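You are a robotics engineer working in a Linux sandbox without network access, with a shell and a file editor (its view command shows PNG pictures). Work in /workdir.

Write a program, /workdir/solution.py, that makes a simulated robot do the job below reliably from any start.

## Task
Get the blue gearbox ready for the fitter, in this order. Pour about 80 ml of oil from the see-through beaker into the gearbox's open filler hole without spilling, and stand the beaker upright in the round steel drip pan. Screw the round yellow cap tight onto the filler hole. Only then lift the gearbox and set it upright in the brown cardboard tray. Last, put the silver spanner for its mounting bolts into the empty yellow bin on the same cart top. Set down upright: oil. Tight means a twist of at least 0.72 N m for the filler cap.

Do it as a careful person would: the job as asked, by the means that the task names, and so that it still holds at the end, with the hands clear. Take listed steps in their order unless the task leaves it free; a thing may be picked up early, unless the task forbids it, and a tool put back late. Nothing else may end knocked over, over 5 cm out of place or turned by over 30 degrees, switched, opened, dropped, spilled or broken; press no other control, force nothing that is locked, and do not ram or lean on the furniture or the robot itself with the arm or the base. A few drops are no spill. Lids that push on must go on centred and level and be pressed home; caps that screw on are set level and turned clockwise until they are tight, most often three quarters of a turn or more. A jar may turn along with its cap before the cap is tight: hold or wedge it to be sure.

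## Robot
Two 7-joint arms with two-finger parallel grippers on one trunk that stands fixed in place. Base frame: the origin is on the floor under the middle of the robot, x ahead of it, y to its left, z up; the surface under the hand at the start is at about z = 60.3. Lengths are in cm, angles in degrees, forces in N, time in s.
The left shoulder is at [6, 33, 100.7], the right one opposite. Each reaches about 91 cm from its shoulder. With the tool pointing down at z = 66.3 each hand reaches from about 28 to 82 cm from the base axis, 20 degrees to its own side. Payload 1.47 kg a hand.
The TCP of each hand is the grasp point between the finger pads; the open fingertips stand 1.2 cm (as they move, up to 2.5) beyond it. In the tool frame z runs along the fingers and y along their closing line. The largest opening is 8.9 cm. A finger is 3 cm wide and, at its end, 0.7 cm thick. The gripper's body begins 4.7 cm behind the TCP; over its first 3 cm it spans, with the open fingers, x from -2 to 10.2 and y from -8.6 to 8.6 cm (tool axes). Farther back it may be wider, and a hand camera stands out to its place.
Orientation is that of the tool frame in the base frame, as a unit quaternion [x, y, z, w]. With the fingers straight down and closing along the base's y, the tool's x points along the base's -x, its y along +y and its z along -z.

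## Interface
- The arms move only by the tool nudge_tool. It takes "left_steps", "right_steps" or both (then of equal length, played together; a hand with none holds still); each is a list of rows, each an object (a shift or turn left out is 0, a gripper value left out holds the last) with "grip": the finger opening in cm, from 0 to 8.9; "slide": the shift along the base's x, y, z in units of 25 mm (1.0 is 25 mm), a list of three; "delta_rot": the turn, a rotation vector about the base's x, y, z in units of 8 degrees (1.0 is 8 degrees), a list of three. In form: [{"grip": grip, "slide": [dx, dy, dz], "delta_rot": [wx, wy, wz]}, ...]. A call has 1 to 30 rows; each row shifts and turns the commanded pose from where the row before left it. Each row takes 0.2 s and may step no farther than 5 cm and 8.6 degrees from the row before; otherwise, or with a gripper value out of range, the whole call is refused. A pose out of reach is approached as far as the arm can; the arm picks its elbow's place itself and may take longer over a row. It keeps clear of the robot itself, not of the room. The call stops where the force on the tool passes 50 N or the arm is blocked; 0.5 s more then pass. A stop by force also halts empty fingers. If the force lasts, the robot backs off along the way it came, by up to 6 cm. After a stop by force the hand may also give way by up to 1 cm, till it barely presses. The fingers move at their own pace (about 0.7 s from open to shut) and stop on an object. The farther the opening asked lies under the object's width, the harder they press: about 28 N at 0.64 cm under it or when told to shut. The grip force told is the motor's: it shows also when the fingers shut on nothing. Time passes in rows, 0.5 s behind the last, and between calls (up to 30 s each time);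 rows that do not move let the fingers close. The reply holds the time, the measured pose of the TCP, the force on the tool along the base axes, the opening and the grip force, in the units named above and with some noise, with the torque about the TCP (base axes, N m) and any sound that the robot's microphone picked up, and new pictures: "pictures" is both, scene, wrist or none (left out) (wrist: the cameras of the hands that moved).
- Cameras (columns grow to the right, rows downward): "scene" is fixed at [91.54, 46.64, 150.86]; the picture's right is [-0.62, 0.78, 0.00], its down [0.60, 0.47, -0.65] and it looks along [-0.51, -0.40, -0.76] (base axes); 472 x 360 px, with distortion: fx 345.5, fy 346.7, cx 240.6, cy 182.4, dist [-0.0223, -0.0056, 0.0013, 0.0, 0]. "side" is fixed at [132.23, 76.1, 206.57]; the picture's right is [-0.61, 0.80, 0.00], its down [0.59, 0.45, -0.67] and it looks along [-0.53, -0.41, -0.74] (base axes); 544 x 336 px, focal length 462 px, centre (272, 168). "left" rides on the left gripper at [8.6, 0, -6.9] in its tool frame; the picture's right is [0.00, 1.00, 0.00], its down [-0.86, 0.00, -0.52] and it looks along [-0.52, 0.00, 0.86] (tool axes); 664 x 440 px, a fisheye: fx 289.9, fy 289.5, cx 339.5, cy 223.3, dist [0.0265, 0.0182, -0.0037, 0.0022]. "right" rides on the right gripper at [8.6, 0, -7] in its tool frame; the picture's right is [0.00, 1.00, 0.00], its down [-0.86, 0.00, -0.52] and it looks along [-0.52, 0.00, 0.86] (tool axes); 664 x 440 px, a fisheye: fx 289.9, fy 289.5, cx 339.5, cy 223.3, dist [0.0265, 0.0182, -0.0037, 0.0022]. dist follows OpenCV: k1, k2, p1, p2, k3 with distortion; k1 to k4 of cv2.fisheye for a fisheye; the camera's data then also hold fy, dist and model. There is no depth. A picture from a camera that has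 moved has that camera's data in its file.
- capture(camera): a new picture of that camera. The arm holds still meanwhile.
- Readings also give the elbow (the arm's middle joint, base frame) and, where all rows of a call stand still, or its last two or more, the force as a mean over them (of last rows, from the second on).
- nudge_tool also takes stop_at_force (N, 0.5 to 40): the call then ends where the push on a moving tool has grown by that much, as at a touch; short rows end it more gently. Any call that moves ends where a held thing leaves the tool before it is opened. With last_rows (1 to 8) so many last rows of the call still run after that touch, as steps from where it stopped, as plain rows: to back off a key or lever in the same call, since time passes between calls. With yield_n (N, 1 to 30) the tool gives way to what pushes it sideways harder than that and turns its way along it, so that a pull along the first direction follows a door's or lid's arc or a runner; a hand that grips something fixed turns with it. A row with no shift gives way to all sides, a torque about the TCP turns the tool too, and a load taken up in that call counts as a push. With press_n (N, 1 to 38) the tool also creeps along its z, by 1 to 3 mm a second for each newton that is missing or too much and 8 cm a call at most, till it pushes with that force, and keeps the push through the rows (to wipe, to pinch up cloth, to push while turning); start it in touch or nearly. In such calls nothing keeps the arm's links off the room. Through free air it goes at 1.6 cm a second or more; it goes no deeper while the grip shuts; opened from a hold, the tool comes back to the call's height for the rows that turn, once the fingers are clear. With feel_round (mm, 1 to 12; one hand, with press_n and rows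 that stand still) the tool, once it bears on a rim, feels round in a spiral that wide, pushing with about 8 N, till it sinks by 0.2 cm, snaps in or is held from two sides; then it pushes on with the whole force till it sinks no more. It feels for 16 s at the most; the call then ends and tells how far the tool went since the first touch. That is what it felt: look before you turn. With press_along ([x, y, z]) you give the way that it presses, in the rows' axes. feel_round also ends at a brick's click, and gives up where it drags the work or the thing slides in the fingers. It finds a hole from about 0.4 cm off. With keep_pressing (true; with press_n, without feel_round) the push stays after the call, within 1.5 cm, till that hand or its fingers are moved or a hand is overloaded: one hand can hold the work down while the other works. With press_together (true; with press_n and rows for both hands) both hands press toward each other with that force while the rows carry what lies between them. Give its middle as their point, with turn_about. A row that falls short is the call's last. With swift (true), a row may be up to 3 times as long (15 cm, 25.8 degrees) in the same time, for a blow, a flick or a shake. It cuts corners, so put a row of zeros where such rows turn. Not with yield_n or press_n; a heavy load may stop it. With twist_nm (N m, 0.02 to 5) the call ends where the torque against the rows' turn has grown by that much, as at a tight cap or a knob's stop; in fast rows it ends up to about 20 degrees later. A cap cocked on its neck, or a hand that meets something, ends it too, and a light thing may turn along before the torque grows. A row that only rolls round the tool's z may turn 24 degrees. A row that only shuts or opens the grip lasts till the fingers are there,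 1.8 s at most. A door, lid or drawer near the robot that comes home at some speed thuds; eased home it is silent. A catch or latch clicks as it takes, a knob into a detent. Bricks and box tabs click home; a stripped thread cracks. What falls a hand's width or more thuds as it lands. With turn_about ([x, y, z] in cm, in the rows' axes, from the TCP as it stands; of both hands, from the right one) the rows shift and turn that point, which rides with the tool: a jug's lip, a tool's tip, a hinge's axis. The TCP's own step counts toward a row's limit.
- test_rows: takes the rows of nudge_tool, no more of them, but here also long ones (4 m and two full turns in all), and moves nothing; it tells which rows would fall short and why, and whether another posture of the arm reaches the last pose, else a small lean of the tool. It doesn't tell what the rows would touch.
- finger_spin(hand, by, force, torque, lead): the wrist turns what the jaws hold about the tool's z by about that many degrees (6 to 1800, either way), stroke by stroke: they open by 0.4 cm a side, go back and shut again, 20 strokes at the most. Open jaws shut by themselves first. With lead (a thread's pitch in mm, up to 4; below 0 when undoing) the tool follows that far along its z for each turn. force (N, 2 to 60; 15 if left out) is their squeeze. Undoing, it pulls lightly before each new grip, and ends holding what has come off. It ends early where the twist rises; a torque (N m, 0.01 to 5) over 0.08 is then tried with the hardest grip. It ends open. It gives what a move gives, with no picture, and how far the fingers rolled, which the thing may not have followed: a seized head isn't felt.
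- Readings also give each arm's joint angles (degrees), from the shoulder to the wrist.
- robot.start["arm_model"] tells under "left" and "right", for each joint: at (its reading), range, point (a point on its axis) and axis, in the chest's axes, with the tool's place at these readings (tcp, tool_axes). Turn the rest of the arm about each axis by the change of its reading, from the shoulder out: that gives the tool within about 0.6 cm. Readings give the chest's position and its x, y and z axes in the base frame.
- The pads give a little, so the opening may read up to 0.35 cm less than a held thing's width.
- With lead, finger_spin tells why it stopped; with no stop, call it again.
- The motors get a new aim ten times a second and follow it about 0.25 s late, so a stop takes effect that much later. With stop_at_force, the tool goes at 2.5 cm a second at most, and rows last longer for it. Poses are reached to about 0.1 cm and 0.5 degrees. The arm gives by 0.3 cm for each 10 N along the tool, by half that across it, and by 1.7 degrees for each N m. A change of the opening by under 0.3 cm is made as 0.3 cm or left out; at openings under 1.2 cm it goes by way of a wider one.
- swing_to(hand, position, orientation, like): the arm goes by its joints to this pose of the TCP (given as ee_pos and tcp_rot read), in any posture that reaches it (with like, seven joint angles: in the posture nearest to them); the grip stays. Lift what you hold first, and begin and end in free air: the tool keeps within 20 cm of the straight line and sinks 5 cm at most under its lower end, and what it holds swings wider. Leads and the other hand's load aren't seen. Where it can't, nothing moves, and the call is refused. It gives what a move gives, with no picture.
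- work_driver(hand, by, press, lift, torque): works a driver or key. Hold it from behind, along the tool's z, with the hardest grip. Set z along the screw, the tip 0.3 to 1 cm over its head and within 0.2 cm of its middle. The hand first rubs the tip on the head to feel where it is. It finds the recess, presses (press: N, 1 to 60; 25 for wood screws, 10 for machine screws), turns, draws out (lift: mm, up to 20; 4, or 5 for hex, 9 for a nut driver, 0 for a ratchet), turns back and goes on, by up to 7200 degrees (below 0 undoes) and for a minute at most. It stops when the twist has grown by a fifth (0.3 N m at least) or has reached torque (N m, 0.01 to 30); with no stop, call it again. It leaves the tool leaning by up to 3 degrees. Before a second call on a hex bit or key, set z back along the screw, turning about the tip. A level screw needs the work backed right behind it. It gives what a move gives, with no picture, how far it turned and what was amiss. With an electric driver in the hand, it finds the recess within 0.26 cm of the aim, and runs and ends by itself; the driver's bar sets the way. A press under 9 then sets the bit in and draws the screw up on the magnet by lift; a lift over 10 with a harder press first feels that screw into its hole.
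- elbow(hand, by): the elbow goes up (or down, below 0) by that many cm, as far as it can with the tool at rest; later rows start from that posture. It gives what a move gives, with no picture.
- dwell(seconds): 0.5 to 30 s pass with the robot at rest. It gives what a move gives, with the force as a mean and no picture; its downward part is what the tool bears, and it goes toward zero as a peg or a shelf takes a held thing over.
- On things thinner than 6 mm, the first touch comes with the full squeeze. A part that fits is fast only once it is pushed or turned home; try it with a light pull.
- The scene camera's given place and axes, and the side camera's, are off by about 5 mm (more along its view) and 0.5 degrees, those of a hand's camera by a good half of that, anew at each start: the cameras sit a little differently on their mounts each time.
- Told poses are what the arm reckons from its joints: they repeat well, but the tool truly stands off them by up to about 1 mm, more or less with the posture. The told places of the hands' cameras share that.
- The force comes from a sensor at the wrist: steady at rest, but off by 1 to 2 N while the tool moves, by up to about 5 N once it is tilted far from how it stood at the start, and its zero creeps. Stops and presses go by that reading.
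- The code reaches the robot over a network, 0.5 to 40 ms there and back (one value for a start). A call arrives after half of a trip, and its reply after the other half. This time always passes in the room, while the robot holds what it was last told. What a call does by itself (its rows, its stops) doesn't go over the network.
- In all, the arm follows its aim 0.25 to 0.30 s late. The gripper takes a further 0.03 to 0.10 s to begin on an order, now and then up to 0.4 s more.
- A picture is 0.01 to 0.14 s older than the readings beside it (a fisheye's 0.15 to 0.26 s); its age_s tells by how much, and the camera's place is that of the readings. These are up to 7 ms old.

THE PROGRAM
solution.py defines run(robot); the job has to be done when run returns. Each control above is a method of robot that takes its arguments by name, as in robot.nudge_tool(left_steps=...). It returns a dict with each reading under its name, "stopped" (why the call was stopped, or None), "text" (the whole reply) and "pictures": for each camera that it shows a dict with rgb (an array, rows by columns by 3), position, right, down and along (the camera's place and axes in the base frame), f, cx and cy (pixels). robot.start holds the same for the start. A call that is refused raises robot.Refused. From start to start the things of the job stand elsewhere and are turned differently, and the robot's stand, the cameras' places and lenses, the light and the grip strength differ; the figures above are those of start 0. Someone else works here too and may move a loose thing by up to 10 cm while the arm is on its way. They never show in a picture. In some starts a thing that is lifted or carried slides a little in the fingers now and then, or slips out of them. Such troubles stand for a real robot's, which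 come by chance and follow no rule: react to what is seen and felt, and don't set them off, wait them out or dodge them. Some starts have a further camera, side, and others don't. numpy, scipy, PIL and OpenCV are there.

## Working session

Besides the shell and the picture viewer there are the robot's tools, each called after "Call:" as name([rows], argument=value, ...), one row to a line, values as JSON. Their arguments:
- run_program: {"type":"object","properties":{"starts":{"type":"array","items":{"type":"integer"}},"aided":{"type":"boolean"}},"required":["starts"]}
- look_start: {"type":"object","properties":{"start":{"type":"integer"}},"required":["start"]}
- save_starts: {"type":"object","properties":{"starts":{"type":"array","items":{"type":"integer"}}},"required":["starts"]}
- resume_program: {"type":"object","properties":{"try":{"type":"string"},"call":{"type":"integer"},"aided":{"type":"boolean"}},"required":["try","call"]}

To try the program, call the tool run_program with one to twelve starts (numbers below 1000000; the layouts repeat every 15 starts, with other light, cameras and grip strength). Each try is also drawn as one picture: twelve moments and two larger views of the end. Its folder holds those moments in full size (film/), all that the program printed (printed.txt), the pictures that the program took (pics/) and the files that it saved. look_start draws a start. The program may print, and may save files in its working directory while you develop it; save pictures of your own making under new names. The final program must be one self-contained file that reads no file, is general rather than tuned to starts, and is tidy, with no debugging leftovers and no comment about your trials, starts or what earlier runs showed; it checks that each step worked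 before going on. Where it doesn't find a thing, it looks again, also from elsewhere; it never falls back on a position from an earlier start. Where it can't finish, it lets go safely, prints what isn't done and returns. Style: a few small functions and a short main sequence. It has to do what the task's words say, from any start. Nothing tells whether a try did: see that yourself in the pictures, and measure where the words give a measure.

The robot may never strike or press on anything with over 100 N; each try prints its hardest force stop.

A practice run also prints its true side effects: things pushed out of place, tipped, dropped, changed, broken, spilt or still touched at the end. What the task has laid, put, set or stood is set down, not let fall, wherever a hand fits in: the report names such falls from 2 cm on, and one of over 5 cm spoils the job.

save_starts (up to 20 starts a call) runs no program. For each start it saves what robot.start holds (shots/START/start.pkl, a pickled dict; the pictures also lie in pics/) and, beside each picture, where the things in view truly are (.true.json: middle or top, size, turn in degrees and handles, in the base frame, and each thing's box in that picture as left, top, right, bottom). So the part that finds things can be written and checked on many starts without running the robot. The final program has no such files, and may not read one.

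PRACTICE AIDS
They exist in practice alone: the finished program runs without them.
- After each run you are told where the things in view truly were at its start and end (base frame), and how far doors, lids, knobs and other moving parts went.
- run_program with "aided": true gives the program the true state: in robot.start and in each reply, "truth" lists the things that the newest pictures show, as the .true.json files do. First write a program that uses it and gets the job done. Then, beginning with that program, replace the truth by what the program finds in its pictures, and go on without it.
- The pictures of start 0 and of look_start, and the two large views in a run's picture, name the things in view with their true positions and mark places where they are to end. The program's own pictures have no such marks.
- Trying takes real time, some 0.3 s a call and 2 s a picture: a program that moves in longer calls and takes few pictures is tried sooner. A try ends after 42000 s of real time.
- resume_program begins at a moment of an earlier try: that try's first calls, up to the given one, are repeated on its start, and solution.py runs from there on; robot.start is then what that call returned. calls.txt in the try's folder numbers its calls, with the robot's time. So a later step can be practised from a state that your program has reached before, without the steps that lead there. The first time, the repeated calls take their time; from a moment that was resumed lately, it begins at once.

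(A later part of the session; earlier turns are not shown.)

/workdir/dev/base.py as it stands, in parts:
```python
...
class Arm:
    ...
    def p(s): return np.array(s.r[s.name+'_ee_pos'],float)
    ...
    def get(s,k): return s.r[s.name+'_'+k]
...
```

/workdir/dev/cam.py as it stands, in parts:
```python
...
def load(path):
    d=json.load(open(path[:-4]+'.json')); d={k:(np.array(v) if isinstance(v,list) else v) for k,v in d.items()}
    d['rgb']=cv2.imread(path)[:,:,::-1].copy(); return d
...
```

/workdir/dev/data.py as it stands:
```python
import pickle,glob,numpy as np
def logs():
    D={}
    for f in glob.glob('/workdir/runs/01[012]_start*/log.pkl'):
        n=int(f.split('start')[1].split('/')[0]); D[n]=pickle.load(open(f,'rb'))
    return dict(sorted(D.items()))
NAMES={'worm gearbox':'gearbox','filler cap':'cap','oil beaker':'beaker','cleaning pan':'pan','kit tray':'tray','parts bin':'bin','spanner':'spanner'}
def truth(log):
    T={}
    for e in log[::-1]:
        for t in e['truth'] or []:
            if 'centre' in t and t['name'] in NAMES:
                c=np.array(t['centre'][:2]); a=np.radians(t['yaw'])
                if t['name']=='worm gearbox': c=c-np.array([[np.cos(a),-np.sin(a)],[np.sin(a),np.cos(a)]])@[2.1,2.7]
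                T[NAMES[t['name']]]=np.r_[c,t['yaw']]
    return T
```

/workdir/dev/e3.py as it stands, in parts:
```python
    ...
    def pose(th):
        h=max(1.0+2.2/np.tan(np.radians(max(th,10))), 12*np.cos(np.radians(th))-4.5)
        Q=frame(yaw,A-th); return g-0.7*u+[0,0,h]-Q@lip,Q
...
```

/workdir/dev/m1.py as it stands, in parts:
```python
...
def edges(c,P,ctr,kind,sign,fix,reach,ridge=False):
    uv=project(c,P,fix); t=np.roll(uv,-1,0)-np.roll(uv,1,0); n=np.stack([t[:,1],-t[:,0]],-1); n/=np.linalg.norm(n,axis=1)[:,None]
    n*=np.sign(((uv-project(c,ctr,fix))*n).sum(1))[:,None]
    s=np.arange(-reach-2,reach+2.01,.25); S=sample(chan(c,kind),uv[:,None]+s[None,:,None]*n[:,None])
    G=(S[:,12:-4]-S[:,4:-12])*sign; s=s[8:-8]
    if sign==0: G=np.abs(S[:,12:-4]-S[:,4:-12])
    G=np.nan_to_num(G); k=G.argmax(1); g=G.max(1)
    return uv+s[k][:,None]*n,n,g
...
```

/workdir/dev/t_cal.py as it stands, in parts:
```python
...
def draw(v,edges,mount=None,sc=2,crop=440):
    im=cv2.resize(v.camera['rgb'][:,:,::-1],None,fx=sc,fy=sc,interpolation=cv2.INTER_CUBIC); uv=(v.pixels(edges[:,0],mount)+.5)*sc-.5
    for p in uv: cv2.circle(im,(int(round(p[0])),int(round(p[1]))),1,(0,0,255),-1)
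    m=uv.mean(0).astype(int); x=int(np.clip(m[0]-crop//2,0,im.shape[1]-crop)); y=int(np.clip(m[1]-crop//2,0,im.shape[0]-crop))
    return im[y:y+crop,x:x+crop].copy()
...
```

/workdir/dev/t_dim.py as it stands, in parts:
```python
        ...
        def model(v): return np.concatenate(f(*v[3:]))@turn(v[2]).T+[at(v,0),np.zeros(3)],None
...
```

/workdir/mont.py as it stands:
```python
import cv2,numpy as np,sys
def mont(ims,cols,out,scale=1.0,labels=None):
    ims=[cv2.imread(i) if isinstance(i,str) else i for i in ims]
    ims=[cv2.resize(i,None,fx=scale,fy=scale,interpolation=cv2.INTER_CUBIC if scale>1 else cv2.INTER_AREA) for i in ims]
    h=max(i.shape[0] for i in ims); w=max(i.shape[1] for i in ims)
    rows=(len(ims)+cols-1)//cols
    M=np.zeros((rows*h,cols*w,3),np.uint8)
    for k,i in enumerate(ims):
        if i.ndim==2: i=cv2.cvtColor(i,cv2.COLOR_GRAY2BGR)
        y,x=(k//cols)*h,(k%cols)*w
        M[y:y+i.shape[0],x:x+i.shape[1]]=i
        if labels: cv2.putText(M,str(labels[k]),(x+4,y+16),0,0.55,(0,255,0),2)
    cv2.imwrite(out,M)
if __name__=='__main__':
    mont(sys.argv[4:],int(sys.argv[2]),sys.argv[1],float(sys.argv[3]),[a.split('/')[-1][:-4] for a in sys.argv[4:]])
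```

View /workdir/v/a.png

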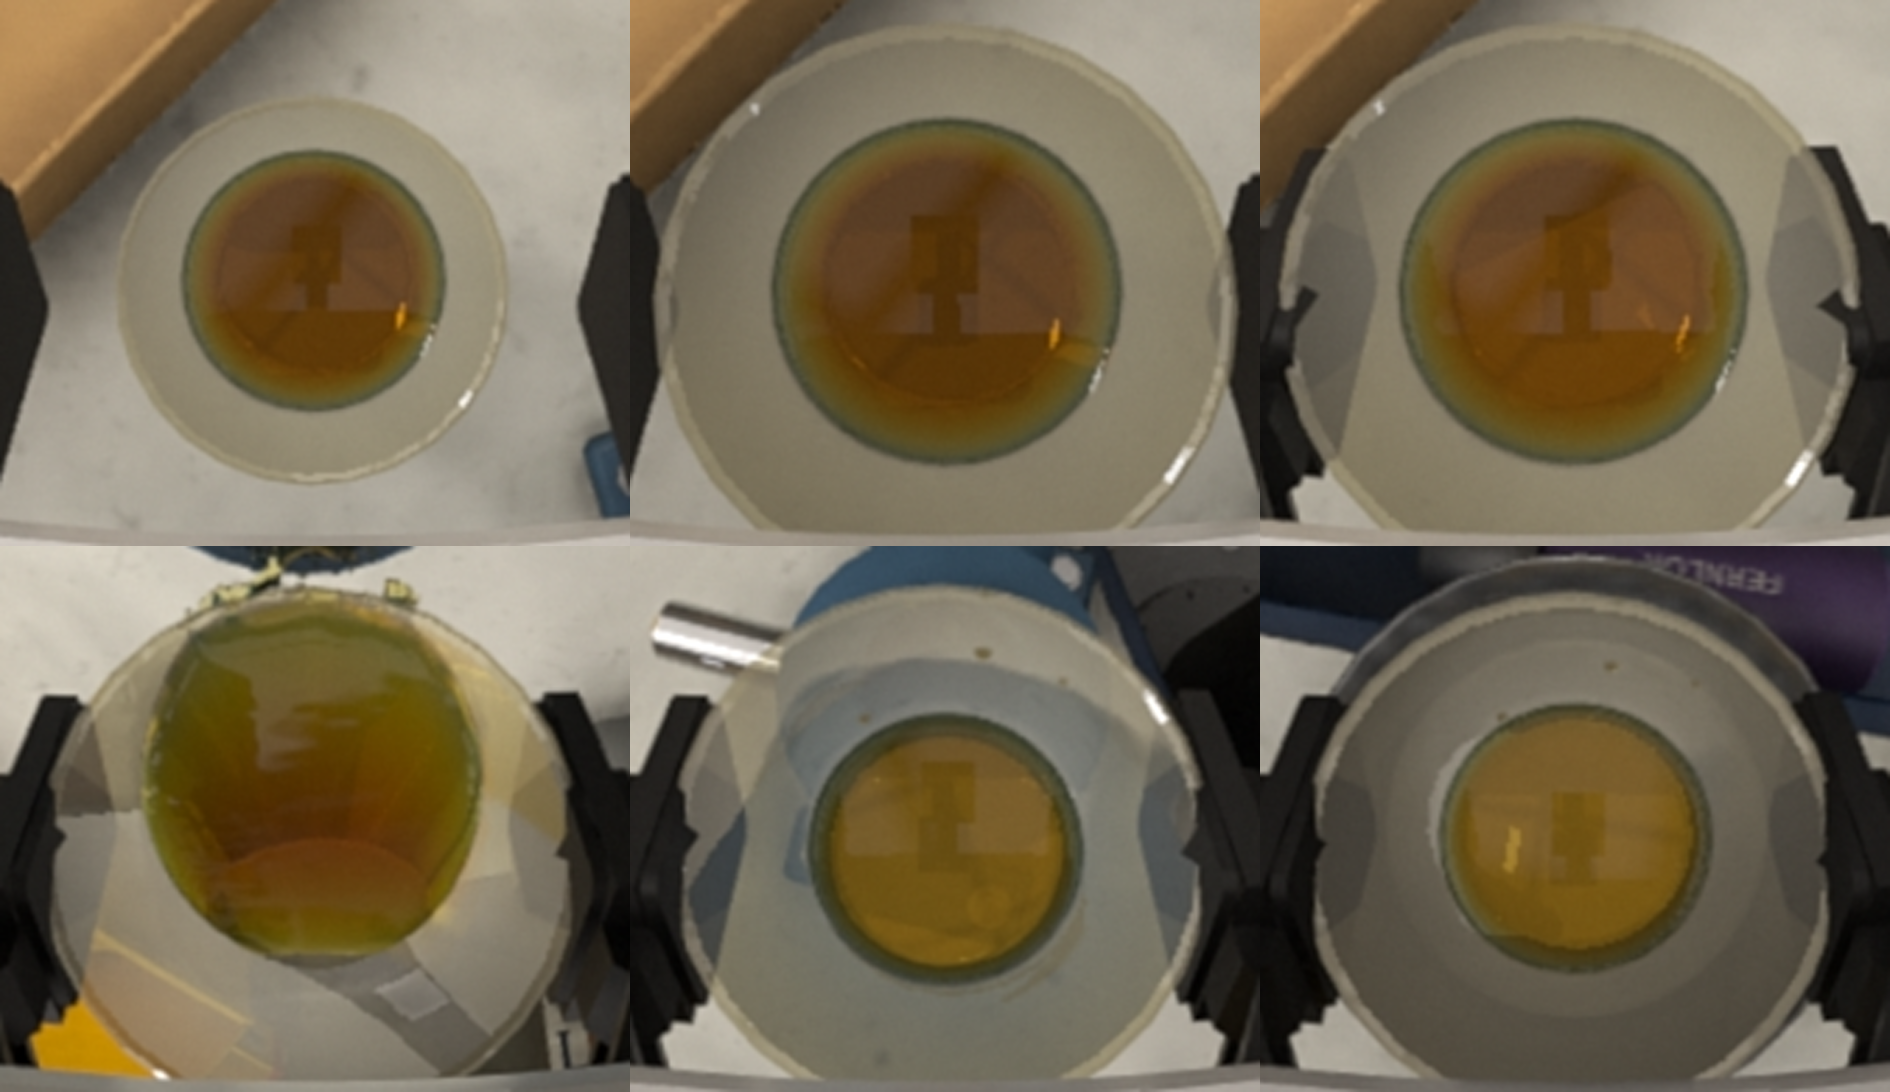

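```bash
cd /workdir; cat > src/a_head.py <<'E'
"""Fill, cap and pack a gearbox, then put its spanner away.

Lengths are in cm, angles in degrees, forces in N. A thing's place is (x, y, yaw); a hand's pose is
(x, y, z, yaw, tilt, roll). Things are found by their outlines in the hand cameras' pictures.
"""
import cv2
import numpy as np
from scipy.ndimage import gaussian_filter, map_coordinates
from scipy.optimize import brentq, least_squares
from scipy.spatial.distance import cdist
from scipy.spatial.transform import Rotation

TABLE = 60.3
FLOOR = 0.4                  # of the pan, the tray and the bin, above the table
NECK_TOP, CAP_TOP = TABLE + 11.76, TABLE + 12.2
HOLE_RADIUS, BODY_RADIUS, CAP_RADIUS = 2.33, 5.57, 3.2
BEAKER_HEIGHT, RIM_RADIUS = 12.0, 3.565
OPEN = 8.9
CRUISE = TABLE + 26          # hands travel at this height


class Failed(Exception):
    """A step did not work."""


def require(condition, complaint):
    if not condition:
        raise Failed(complaint)


# ---------------------------------------------------------------- geometry

def stack(*columns):
    return np.stack(np.broadcast_arrays(*columns), -1).astype(float)


def grid(*axes):
    """All combinations of the axes' values, as one flat array per axis."""
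    return [a.ravel() for a in np.meshgrid(*axes, indexing="ij")]


def wrap(angle):
    return (angle + 180) % 360 - 180


def ramp(value, low, high):
    return np.clip((value - low) / (high - low), 0, 1)


def frame(yaw, tilt=0.0, roll=0.0):
    """Tool axes: camera side facing `yaw`, fingers leaning that way by `tilt`, then rolled about that way."""
    angles = stack(yaw, roll, np.negative(tilt))
    matrices = Rotation.from_euler("ZXY", angles.reshape(-1, 3), degrees=True).as_matrix() * [1, -1, -1]
    return matrices.reshape(angles.shape + (3,))


def axes(pose):
    return frame(pose[..., 3], pose[..., 4], pose[..., 5])


def turn(yaw):
    return frame(yaw) * [1, -1, -1]


def ahead(yaw, distance, z=0.0):
    return stack(distance * np.cos(np.radians(yaw)), distance * np.sin(np.radians(yaw)), z)


def at(place, z):
    return stack(place[..., 0], place[..., 1], z)


def aim(point, yaw, tilt=0.0, roll=0.0, offset=(0, 0, 0)):
    """The hand pose that brings the tool-frame point `offset` to `point`."""
    position = point - (frame(yaw, tilt, roll) @ np.array(offset, float)[..., None])[..., 0]
    return stack(*np.moveaxis(position, -1, 0), yaw, tilt, roll)


def shifted(pose, by):
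    return pose + stack(*np.moveaxis(np.array(by, float), -1, 0), 0, 0, 0)


def raised(pose, height):
    return shifted(pose, stack(0, 0, height))


def beside(pose, place, lift=0.0):
    """A hand pose given in a thing's own axes, in the base frame."""
    position = (turn(place[..., 2]) @ pose[..., :3, None])[..., 0] + at(place, lift)
    return aim(position, pose[..., 3] + place[..., 2], pose[..., 4], pose[..., 5])


def carried(shape, pose):
    """Tool-frame points in the base frame."""
    return pose[..., None, :3] + shape @ np.swapaxes(axes(pose), -1, -2)


E
cat > src/b_vision.py <<'E'
# ---------------------------------------------------------------- what things look like

def ring(radius, z, x=0.0, y=0.0, count=24):
    """A level circle as (point, tangent) pairs; array arguments give several circles."""
    angles = np.linspace(0, 360, count, endpoint=False)
    points = stack(x, y, z)[..., None, :] + ahead(angles, np.asarray(radius)[..., None])
    return np.stack(np.broadcast_arrays(points, ahead(angles + 90, 1)), -2)


def lines(z, *corners, step=1.0):
    """A level polyline and its mirror image across the x axis, as (point, tangent) pairs."""
    pairs = []
    for a, b in zip(corners, corners[1:]):
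        a, b = np.append(a, z), np.append(b, z)
        count = max(1, round(np.linalg.norm(b - a) / step))
        pairs += [(a + (b - a) * (i + 0.5) / count, (b - a) / np.linalg.norm(b - a)) for i in range(count)]
    return np.concatenate([pairs, np.array(pairs) * [1, -1, 1]])


def oblong(z, x, y, step):
    return lines(z, (-x, 0), (-x, y), (x, y), (x, 0), step=step)


SHOULDER = ring(BODY_RADIUS, TABLE + 8.38, count=36)
HOLE = ring(HOLE_RADIUS, NECK_TOP, count=36)
FITTINGS = [lines(TABLE + 1, (5.4, 5), (8.4, 5), (8.4, 2.8)), lines(TABLE + 1, (-5.4, 5), (-8.4, 5), (-8.4, 0)),
            lines(TABLE + 5.5, (8.6, 0.65), (12.6, 0.65), (12.6, 0), step=0.7),
            lines(TABLE + 5.7, (6.5, 1), (11, 1), (11, 0), step=0.7) @ turn(90).T]
PAINT = [("blue", 1, ring(4.4, TABLE + 9.2, count=8)), ("blue", 0.5, ring(0.8, TABLE + 7, x=7, count=4))]

# name: (the turn after which it looks alike, outlines, [(colour, weight, where)])
LOOKS = {
    "gearbox": (360, [SHOULDER, HOLE, *FITTINGS], PAINT),
    "capped gearbox": (360, [SHOULDER, ring(CAP_RADIUS, CAP_TOP - 0.7), *FITTINGS], PAINT),
    "cap": (0, [ring(CAP_RADIUS, TABLE + 0.8, count=48)],
            [("yellow", 1, ring(2, TABLE + 0.8, count=8)), ("yellow", -1, ring(4.6, TABLE + 0.8, count=8))]),
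    "beaker": (0, [ring(RIM_RADIUS, TABLE + BEAKER_HEIGHT, count=60), ring(3.17, TABLE)],
               [("tan", 0.5, ring(1.5, TABLE + 3, count=6)), ("tan", 0.3, ring(1.5, TABLE + 9, count=6)),
                ("brown", -0.5, ring(5.5, TABLE + 3, count=6))]),
    "pan": (0, [ring(6.15, TABLE + 6, count=48), ring(5.45, TABLE + 0.3)], [("grey", 0.3, ring(3, TABLE + 2))]),
    "tray": (180, [oblong(TABLE + 4.8, 12.75, 9.8, 1.3)],
             [("brown", 1, oblong(TABLE + 4.8, 11, 8, 5)), ("brown", -0.5, oblong(TABLE + 4.8, 15, 12, 6))]),
    "bin": (360, [lines(TABLE + 13, (-8.3, 9.6), (13.3, 9.6), (13.3, 0), step=1.3),
                  lines(TABLE + 7.4, (-13.4, 9.5), (-13.4, 0), step=1.3)],
            [("yellow", 1, oblong(TABLE + 11, 11, 8, 5))]),
    "spanner": (360, [ring(1.45, TABLE + 0.6, x=-8.93, count=16), ring(0.8, TABLE + 0.6, x=-8.93, count=10),
                      lines(TABLE + 0.6, (-7.2, 0.56), (6.3, 0.56), step=1.1),
                      lines(TABLE + 0.6, (6.6, 0.56), (8, 1.5), (10.35, 1.45), step=0.6),
                      lines(TABLE + 0.6, (10.35, 0.74), (8.78, 0.74), (8.78, 0), step=0.6)],
                [("grey", 0.6, lines(TABLE + 0.6, (-7, 0), (8, 0), step=2)),
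                 ("grey", 0.6, lines(TABLE + 0.6, (-6, 1.6), (6, 1.6), step=3))]),
}


# ---------------------------------------------------------------- seeing

class View:
    """A hand camera's picture, white-balanced on the gripper's body at its lower edge."""

    def __init__(self, picture, mount):
        self.camera, self.mount = picture, mount
        rgb = cv2.GaussianBlur(picture["rgb"].astype(np.float32), (0, 0), 0.8) + 4
        column = int(picture["cx"])
        white = np.median(rgb[-15:-2, column - 60:column + 60], (0, 1))
        r, g, b = np.moveaxis(np.log(rgb / white), -1, 0)
        self.image = np.dstack([(r + g + b) / 3, (r + g) / 2 - b, r - g])    # light, yellowness, redness

    def pixels(self, points, mount=None):
        """Where points show; `mount` is the camera's shift and turn from its nominal place."""
        c, mount = self.camera, self.mount if mount is None else mount
        local = (points - c["position"]) @ np.array([c["right"], c["down"], c["along"]]).T - mount[:3]
        local = local @ Rotation.from_rotvec(mount[3:], degrees=True).as_matrix()
        across = np.hypot(local[..., 0], local[..., 1]) + 1e-9
        angle = np.arctan2(across, local[..., 2])
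        scale = angle * np.polyval([*c["dist"][::-1], 1], angle ** 2) / across
        return local[..., :2] * scale[..., None] * [c["f"], c["fy"]] + [c["cx"] - 0.5, c["cy"] - 0.5]

    def trace(self, outline, mount=None):
        """An outline's pixels and its normals there (outward for a ring)."""
        pixels = self.pixels(outline[..., 0, :], mount)
        normals = (self.pixels(outline[..., 0, :] + 0.05 * outline[..., 1, :], mount) - pixels) @ [[0, 1], [-1, 0]]
        return pixels, normals / (np.linalg.norm(normals, axis=-1, keepdims=True) + 1e-9)

    def sample(self, pixels):
        return np.stack([map_coordinates(self.image[..., i], [pixels[..., 1], pixels[..., 0]], order=1, cval=np.nan)
                         for i in range(3)], -1)

    def contrast(self, outline):
        """How the picture changes across each point of an outline."""
        pixels, normals = self.trace(outline)
        return np.nan_to_num(self.sample(pixels + normals) - self.sample(pixels - normals))


def colours(image):
    """How well each pixel fits each colour, from 0 to 1."""
    light, yellowness, redness = np.moveaxis(image, -1, 0)
    yellow = ramp(yellowness - 2 * redness, 0.35, 0.65)
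    return {"yellow": yellow,
            "brown": ramp(redness, 0.08, 0.16) * (1 - yellow),
            "tan": ramp(yellowness, 0.0, 0.15) * (1 - yellow),
            "blue": ramp(-yellowness - redness, 0.3, 0.55) * ramp(light, -2.0, -1.5),
            "grey": ramp(abs(yellowness) + abs(redness), 0.45, 0.25) * ramp(light, -1.2, -0.7)}


def level_maps(views, xs, ys, z):
    """Colours and edge directions (as doubled angles) in the plane at height z, over all views."""
    plane = stack(xs[:, None], ys, z)
    maps, seen = {}, 0
    for view in views:
        smooth = cv2.GaussianBlur(view.image, (0, 0), 20 / max(view.camera["position"][2] - z, 10))
        image = cv2.remap(smooth, view.pixels(plane).astype(np.float32), None, cv2.INTER_LINEAR,
                          borderValue=(np.nan,) * 3)
        along_x, along_y = np.gradient(image, axis=(0, 1))
        slope = np.nan_to_num(along_x + 1j * along_y)
        layers = dict(colours(image), edge=(slope ** 2).sum(-1) / ((abs(slope) ** 2).sum(-1) + 0.025 ** 2))
        seen = seen + (image[..., 0] > -2.0)
        for key, layer in layers.items():
            maps[key] = maps.get(key, 0) + np.nan_to_num(layer)
    weight = (np.maximum(seen, 1) * len(views)).astype(np.float32) ** -0.5
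    return {key: gaussian_filter(layer * weight, 1.0)[::2, ::2].copy() for key, layer in maps.items()}


def search(views, name, low, high, lift=0.0):
    """The place between the corners `low` and `high` at which a thing's outlines and colours fit best."""
    period, outlines, patches = LOOKS[name]
    cell, border = 0.4, 50
    xs, ys = (np.arange(a - border * cell, b + border * cell, cell / 2) for a, b in zip(low, high))
    outline = np.concatenate(outlines)
    terms = [("edge", point, -complex(way[0], -way[1]) ** 2 / len(outline)) for point, way in outline]
    terms += [(colour, point, weight / len(where) / 2) for colour, weight, where in patches for point in where[:, 0]]
    maps = {z: level_maps(views, xs, ys, z + lift) for z in {point[2] for _, point, _ in terms}}
    fits = []
    for yaw in range(0, max(period, 1), 4):
        spin, score = complex(*ahead(yaw, 1)[:2]), 0
        for key, (x, y, z), weight in terms:
            offset = complex(x, y) * spin / cell
            i, j = round(offset.real), round(offset.imag)
            layer = maps[z][key][border + i:i - border, border + j:j - border]
            score = score + (layer * (weight / spin ** 2 if key == "edge" else weight)).real
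        i, j = np.unravel_index(score.argmax(), score.shape)
        fits.append((score[i, j], low[0] + i * cell, low[1] + j * cell, yaw))
    return np.array(max(fits)[1:])


def nearest_edges(view, outline, mount, reach):
    """For each point of an outline the edge nearby in the picture: its pixel, its normal and its strength."""
    pixels, normals = view.trace(outline, mount)
    steps = np.arange(-reach - 1, reach + 1.01, 0.2)
    profile = view.sample(pixels[:, None] + steps[:, None] * normals[:, None])
    contrast = np.nan_to_num(np.linalg.norm(profile[:, 8:] - profile[:, :-8], axis=-1))
    steps, peaks = steps[5:-5], contrast[:, 1:-1]
    peaks = peaks * (peaks >= np.maximum(contrast[:, 2:], contrast[:, :-2]))
    pick = (np.sqrt(peaks) * np.exp(-(steps / reach) ** 2)).argmax(1)
    return pixels + steps[pick, None] * normals, normals, ramp(peaks[np.arange(len(pick)), pick], 0.02, 0.08)


def fit_outline(views, model, guess, spread, reaches=(10, 6, 3, 2)):
    """Fit model(values) -> (outline, camera mount or None) to the edges in the views.

    Gives the values and, for each view, the share of the outline that lies on an edge.
    """
    def misses(values):
        outline, mount = model(values)
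        return np.array([((view.pixels(outline[:, 0], mount) - pixels) * normals).sum(1)
                         for view, (pixels, normals, _) in zip(views, found)])

    values = guess = np.array(guess, float)
    for reach in reaches:
        found = [nearest_edges(view, *model(values), reach) for view in views]
        strength = np.array([edges[2] for edges in found])
        values = least_squares(lambda v: np.r_[(misses(v) * strength).ravel(), (v - guess) / spread],
                               values, loss="cauchy", f_scale=reach / 3, max_nfev=15).x
    return values, ((abs(misses(values)) < 1.5) * strength).mean(1)


def refine(views, name, place, lift=0.0):
    """A thing's exact place near a guess, and the share of its outline that shows there in the best view."""
    outline = np.concatenate(LOOKS[name][1])
    place, shares = fit_outline(views, lambda p: (outline @ turn(p[2]).T + [at(p, lift), np.zeros(3)], None),
                                place, [2, 2, 10])
    return place, shares.max()


E
cat > dev/t_survey.py <<'E'
import sys,time,pickle; sys.path[:0]=['/workdir/dev','/workdir']
exec(open('/workdir/src/a_head.py').read()+open('/workdir/src/b_vision.py').read())
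import data
np.set_printoptions(precision=2,suppress=True,linewidth=170)
D=data.logs(); M=pickle.load(open('/workdir/dev/mounts.pkl','rb'))
for name in sys.argv[1].split(','):
    E=[]
    for n,log in D.items():
        tr=data.truth(log); tr['bin'][2]+=90; V=[View(e['pic'],np.zeros(6)) for e in log[:4]]
        t0=time.time(); p=search(V,name,(20,-38),(92,50)); q,share=refine(V,name,p)
        per=LOOKS[name][0]; e=q-tr[name]; e[2]=(e[2]+per/2)%per-per/2 if per else 0
        E.append(np.r_[abs(e),share,time.time()-t0])
        if np.hypot(*e[:2])>1 or abs(e[2])>3: print(name,n,e,share)
    print(name,'max',np.max(E,0),'min share',np.min(E,0)[3])
E
export OMP_NUM_THREADS=1; (python3 dev/t_survey.py cap,beaker,pan,tray,spanner > /tmp/o1 2>&1 & python3 dev/t_survey.py gearbox,bin > /tmp/o2 2>&1; wait); cat /tmp/o1 /tmp/o2
```

```text
cap max [0.69 0.34 0.   1.   0.66] min share 0.9375
beaker max [0.39 0.74 0.   0.83 2.13] min share 0.5676808953285217
pan 2 [ 0.51 -1.76  0.  ] 0.8384021
pan max [0.57 1.76 0.   0.93 2.93] min share 0.5748682022094727
tray max [0.81 0.55 0.98 1.   1.33] min share 0.7984241247177124
spanner 7 [  2.68 -36.23 -16.43] 0.57811165
spanner max [ 2.68 36.23 16.43  0.97  1.78] min share 0.5468175411224365
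gearbox max [0.75 0.43 2.16 0.93 6.96] min share 0.5716546773910522
bin max [0.67 0.7  1.86 1.   2.68] min share 0.5252968072891235
```

```bash
cd /workdir; cat > dev/t_bad.py <<'E'
from t_cal import *
ims=[]
for name,n in (('pan',2),('spanner',7)):
    log=D[n]; tr=data.truth(log)[name]; V=[View(e['pic'],np.zeros(6)) for e in log[:4]]
    p=search(V,name,(20,-38),(92,50)); O=np.concatenate(LOOKS[name][1])
    print(name,p,tr,refine(V,name,p),refine(V,name,tr))
    for q in (p,tr):
        for v in V[:2]: ims.append(draw(v,O@turn(q[2]).T+[at(q,0),np.zeros(3)],sc=2.5))
mont(ims,4,'/workdir/v/a.png',1)
E
cd dev; python3 t_bad.py
```

```text
pan [31.6 26.   0. ] [ 31.   27.6 129. ] (array([31.51, 25.84, -0.64]), np.float32(0.8384021)) (array([ 30.86,  27.89, 124.54]), np.float32(0.7318858))
spanner [ 41.6 -22.    0. ] [39.4 14.3 17. ] (array([ 42.08, -21.93,   0.57]), np.float32(0.57811165)) (array([39.75, 14.31, 17.  ]), np.float32(0.8236247))
```

View /workdir/v/a.png

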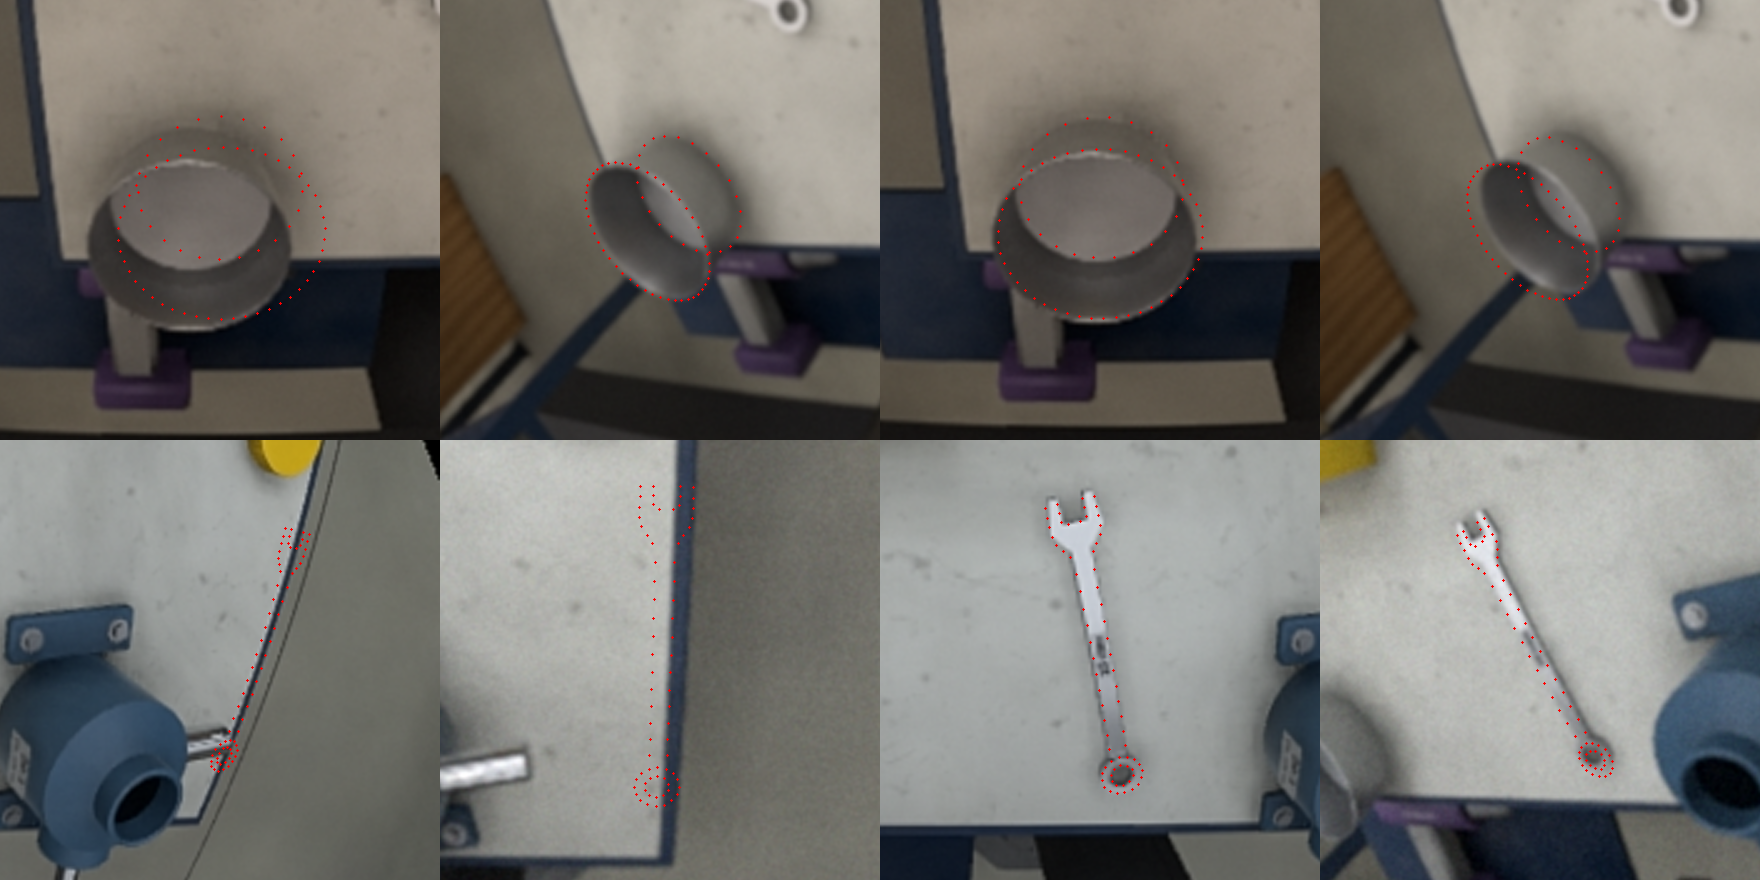

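```bash
cd /workdir; python3 - <<'E'
s=open('src/b_vision.py').read()
old=s[s.index('def search('):s.index('def nearest_edges')]
new='''def search(views, name, low, high, lift):
    """The few places between the corners `low` and `high` at which a thing's looks fit best, with their scores."""
    period, outlines, patches = LOOKS[name]
    cell, border = 0.4, 50
    xs, ys = (np.arange(a - border * cell, b + border * cell, cell / 2) for a, b in zip(low, high))
    outline = np.concatenate(outlines)
    terms = [("edge", point, -complex(way[0], -way[1]) ** 2 / len(outline)) for point, way in outline]
    terms += [(colour, point, weight / len(where) / 2) for colour, weight, where in patches for point in where[:, 0]]
    maps = {z: level_maps(views, xs, ys, z + lift) for z in {point[2] for _, point, _ in terms}}

    def score_map(yaw):
        spin, total = complex(*ahead(yaw, 1)[:2]), 0
        for key, (x, y, z), weight in terms:
            offset = complex(x, y) * spin / cell
            i, j = round(offset.real), round(offset.imag)
            layer = maps[z][key][border + i:i - border, border + j:j - border]
            total = total + (layer * (weight / spin ** 2 if key == "edge" else weight)).real
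        return total

    yaws = np.arange(0, max(period, 1), 4)
    scores = np.array([score_map(yaw) for yaw in yaws])
    for _ in range(4):
        k, i, j = np.unravel_index(scores.argmax(), scores.shape)
        yield np.array([low[0] + i * cell, low[1] + j * cell, yaws[k]]), scores[k, i, j]
        scores[:, max(i - 25, 0):i + 26, max(j - 25, 0):j + 26] = -1


'''
s=s.replace(old,new)
old=s[s.index('def refine('):]
new='''def refine(views, name, place, lift=0.0):
    """A thing's exact place near a guess, and the share of its outline that shows there in the best view."""
    outline = np.concatenate(LOOKS[name][1])
    place, shares = fit_outline(views, lambda p: (outline @ turn(p[2]).T + [at(p, lift), np.zeros(3)], None),
                                place, [2, 2, 10])
    return place, shares.max()


def find(views, name, low, high, lift=0.0):
    """A thing's place between the corners `low` and `high`, and how sure that is."""
    fits = [(*refine(views, name, place, lift), score) for place, score in search(views, name, low, high, lift)]
    return max(((place, share + score) for place, share, score in fits), key=lambda fit: fit[1])


'''
s=s.replace(old,new)
s=s.replace('''        seen = seen + (image[..., 0] > -2.0)
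        for key, layer in layers.items():
            maps[key] = maps.get(key, 0) + np.nan_to_num(layer)
    weight = (np.maximum(seen, 1) * len(views)).astype(np.float32) ** -0.5
    return {key: gaussian_filter(layer * weight, 1.0)[::2, ::2].copy() for key, layer in maps.items()}
''','''        trust = (image[..., 0] > -3) * (30 / np.linalg.norm(plane - view.camera["position"], axis=-1)) ** 4
        total = total + trust
        for key, layer in layers.items():
            maps[key] = maps.get(key, 0) + np.nan_to_num(layer) * trust
    return {key: gaussian_filter(layer / (total + 0.02), 1.0)[::2, ::2].astype(layers[key].dtype)
            for key, layer in maps.items()}
''').replace('maps, seen = {}, 0','maps, total = {}, 0')
open('src/b_vision.py','w').write(s)
E
cat > dev/t_survey.py <<'E'
import sys,time,pickle; sys.path[:0]=['/workdir/dev','/workdir']
exec(open('/workdir/src/a_head.py').read()+open('/workdir/src/b_vision.py').read())
import data
np.set_printoptions(precision=2,suppress=True,linewidth=170)
D=data.logs(); M=pickle.load(open('/workdir/dev/mounts.pkl','rb'))
for name in sys.argv[1].split(','):
    E=[]
    for n,log in D.items():
        tr=data.truth(log); tr['bin'][2]+=90; V=[View(e['pic'],M[n,e['hand']]*(name!='gearbox')) for e in log[:4]]
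        t0=time.time(); F=[(*refine(V,name,p),s) for p,s in search(V,name,(20,-38),(92,50),0)]; F.sort(key=lambda f:-f[1]-f[2]); q=F[0][0]
        per=LOOKS[name][0]; e=q-tr[name]; e[2]=(e[2]+per/2)%per-per/2 if per else 0
        E.append(np.r_[abs(e),time.time()-t0,F[0][1],F[0][2],F[0][1]+F[0][2],F[1][1]+F[1][2],F[0][1]+F[0][2]-F[1][1]-F[1][2]])
        if np.hypot(*e[:2])>1 or abs(e[2])>3: print(name,n,e,E[-1])
    print(name,'max err,time',np.max(E,0)[:4],'min share,score,sum',np.min(E,0)[4:7],'max runner-up',np.max(E,0)[7].round(2),'min lead',np.min(E,0)[8].round(2))
E
export OMP_NUM_THREADS=1; (python3 dev/t_survey.py cap,beaker,pan,tray,spanner > /tmp/o1 2>&1 & python3 dev/t_survey.py gearbox,bin > /tmp/o2 2>&1; wait); cat /tmp/o1 /tmp/o2
```

```text
cap max err,time [0.22 0.15 0.   0.87] min share,score,sum [1.   1.35 2.35] max runner-up 1.5 min lead 0.9
beaker max err,time [0.3  0.18 0.   2.94] min share,score,sum [0.6  0.59 1.34] max runner-up 1.04 min lead 0.41
pan max err,time [0.37 0.3  0.   1.97] min share,score,sum [0.66 0.52 1.18] max runner-up 1.07 min lead 0.35
tray max err,time [0.3  0.3  1.22 0.97] min share,score,sum [0.79 1.21 2.02] max runner-up 1.36 min lead 0.71
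spanner max err,time [0.25 0.28 0.83 1.02] min share,score,sum [0.84 0.86 1.7 ] max runner-up 1.66 min lead 0.25
gearbox max err,time [0.76 0.54 1.27 5.04] min share,score,sum [0.64 0.97 1.61] max runner-up 1.13 min lead 0.7
bin max err,time [0.57 0.8  1.72 2.35] min share,score,sum [0.64 1.27 1.94] max runner-up 1.49 min lead 0.49
```

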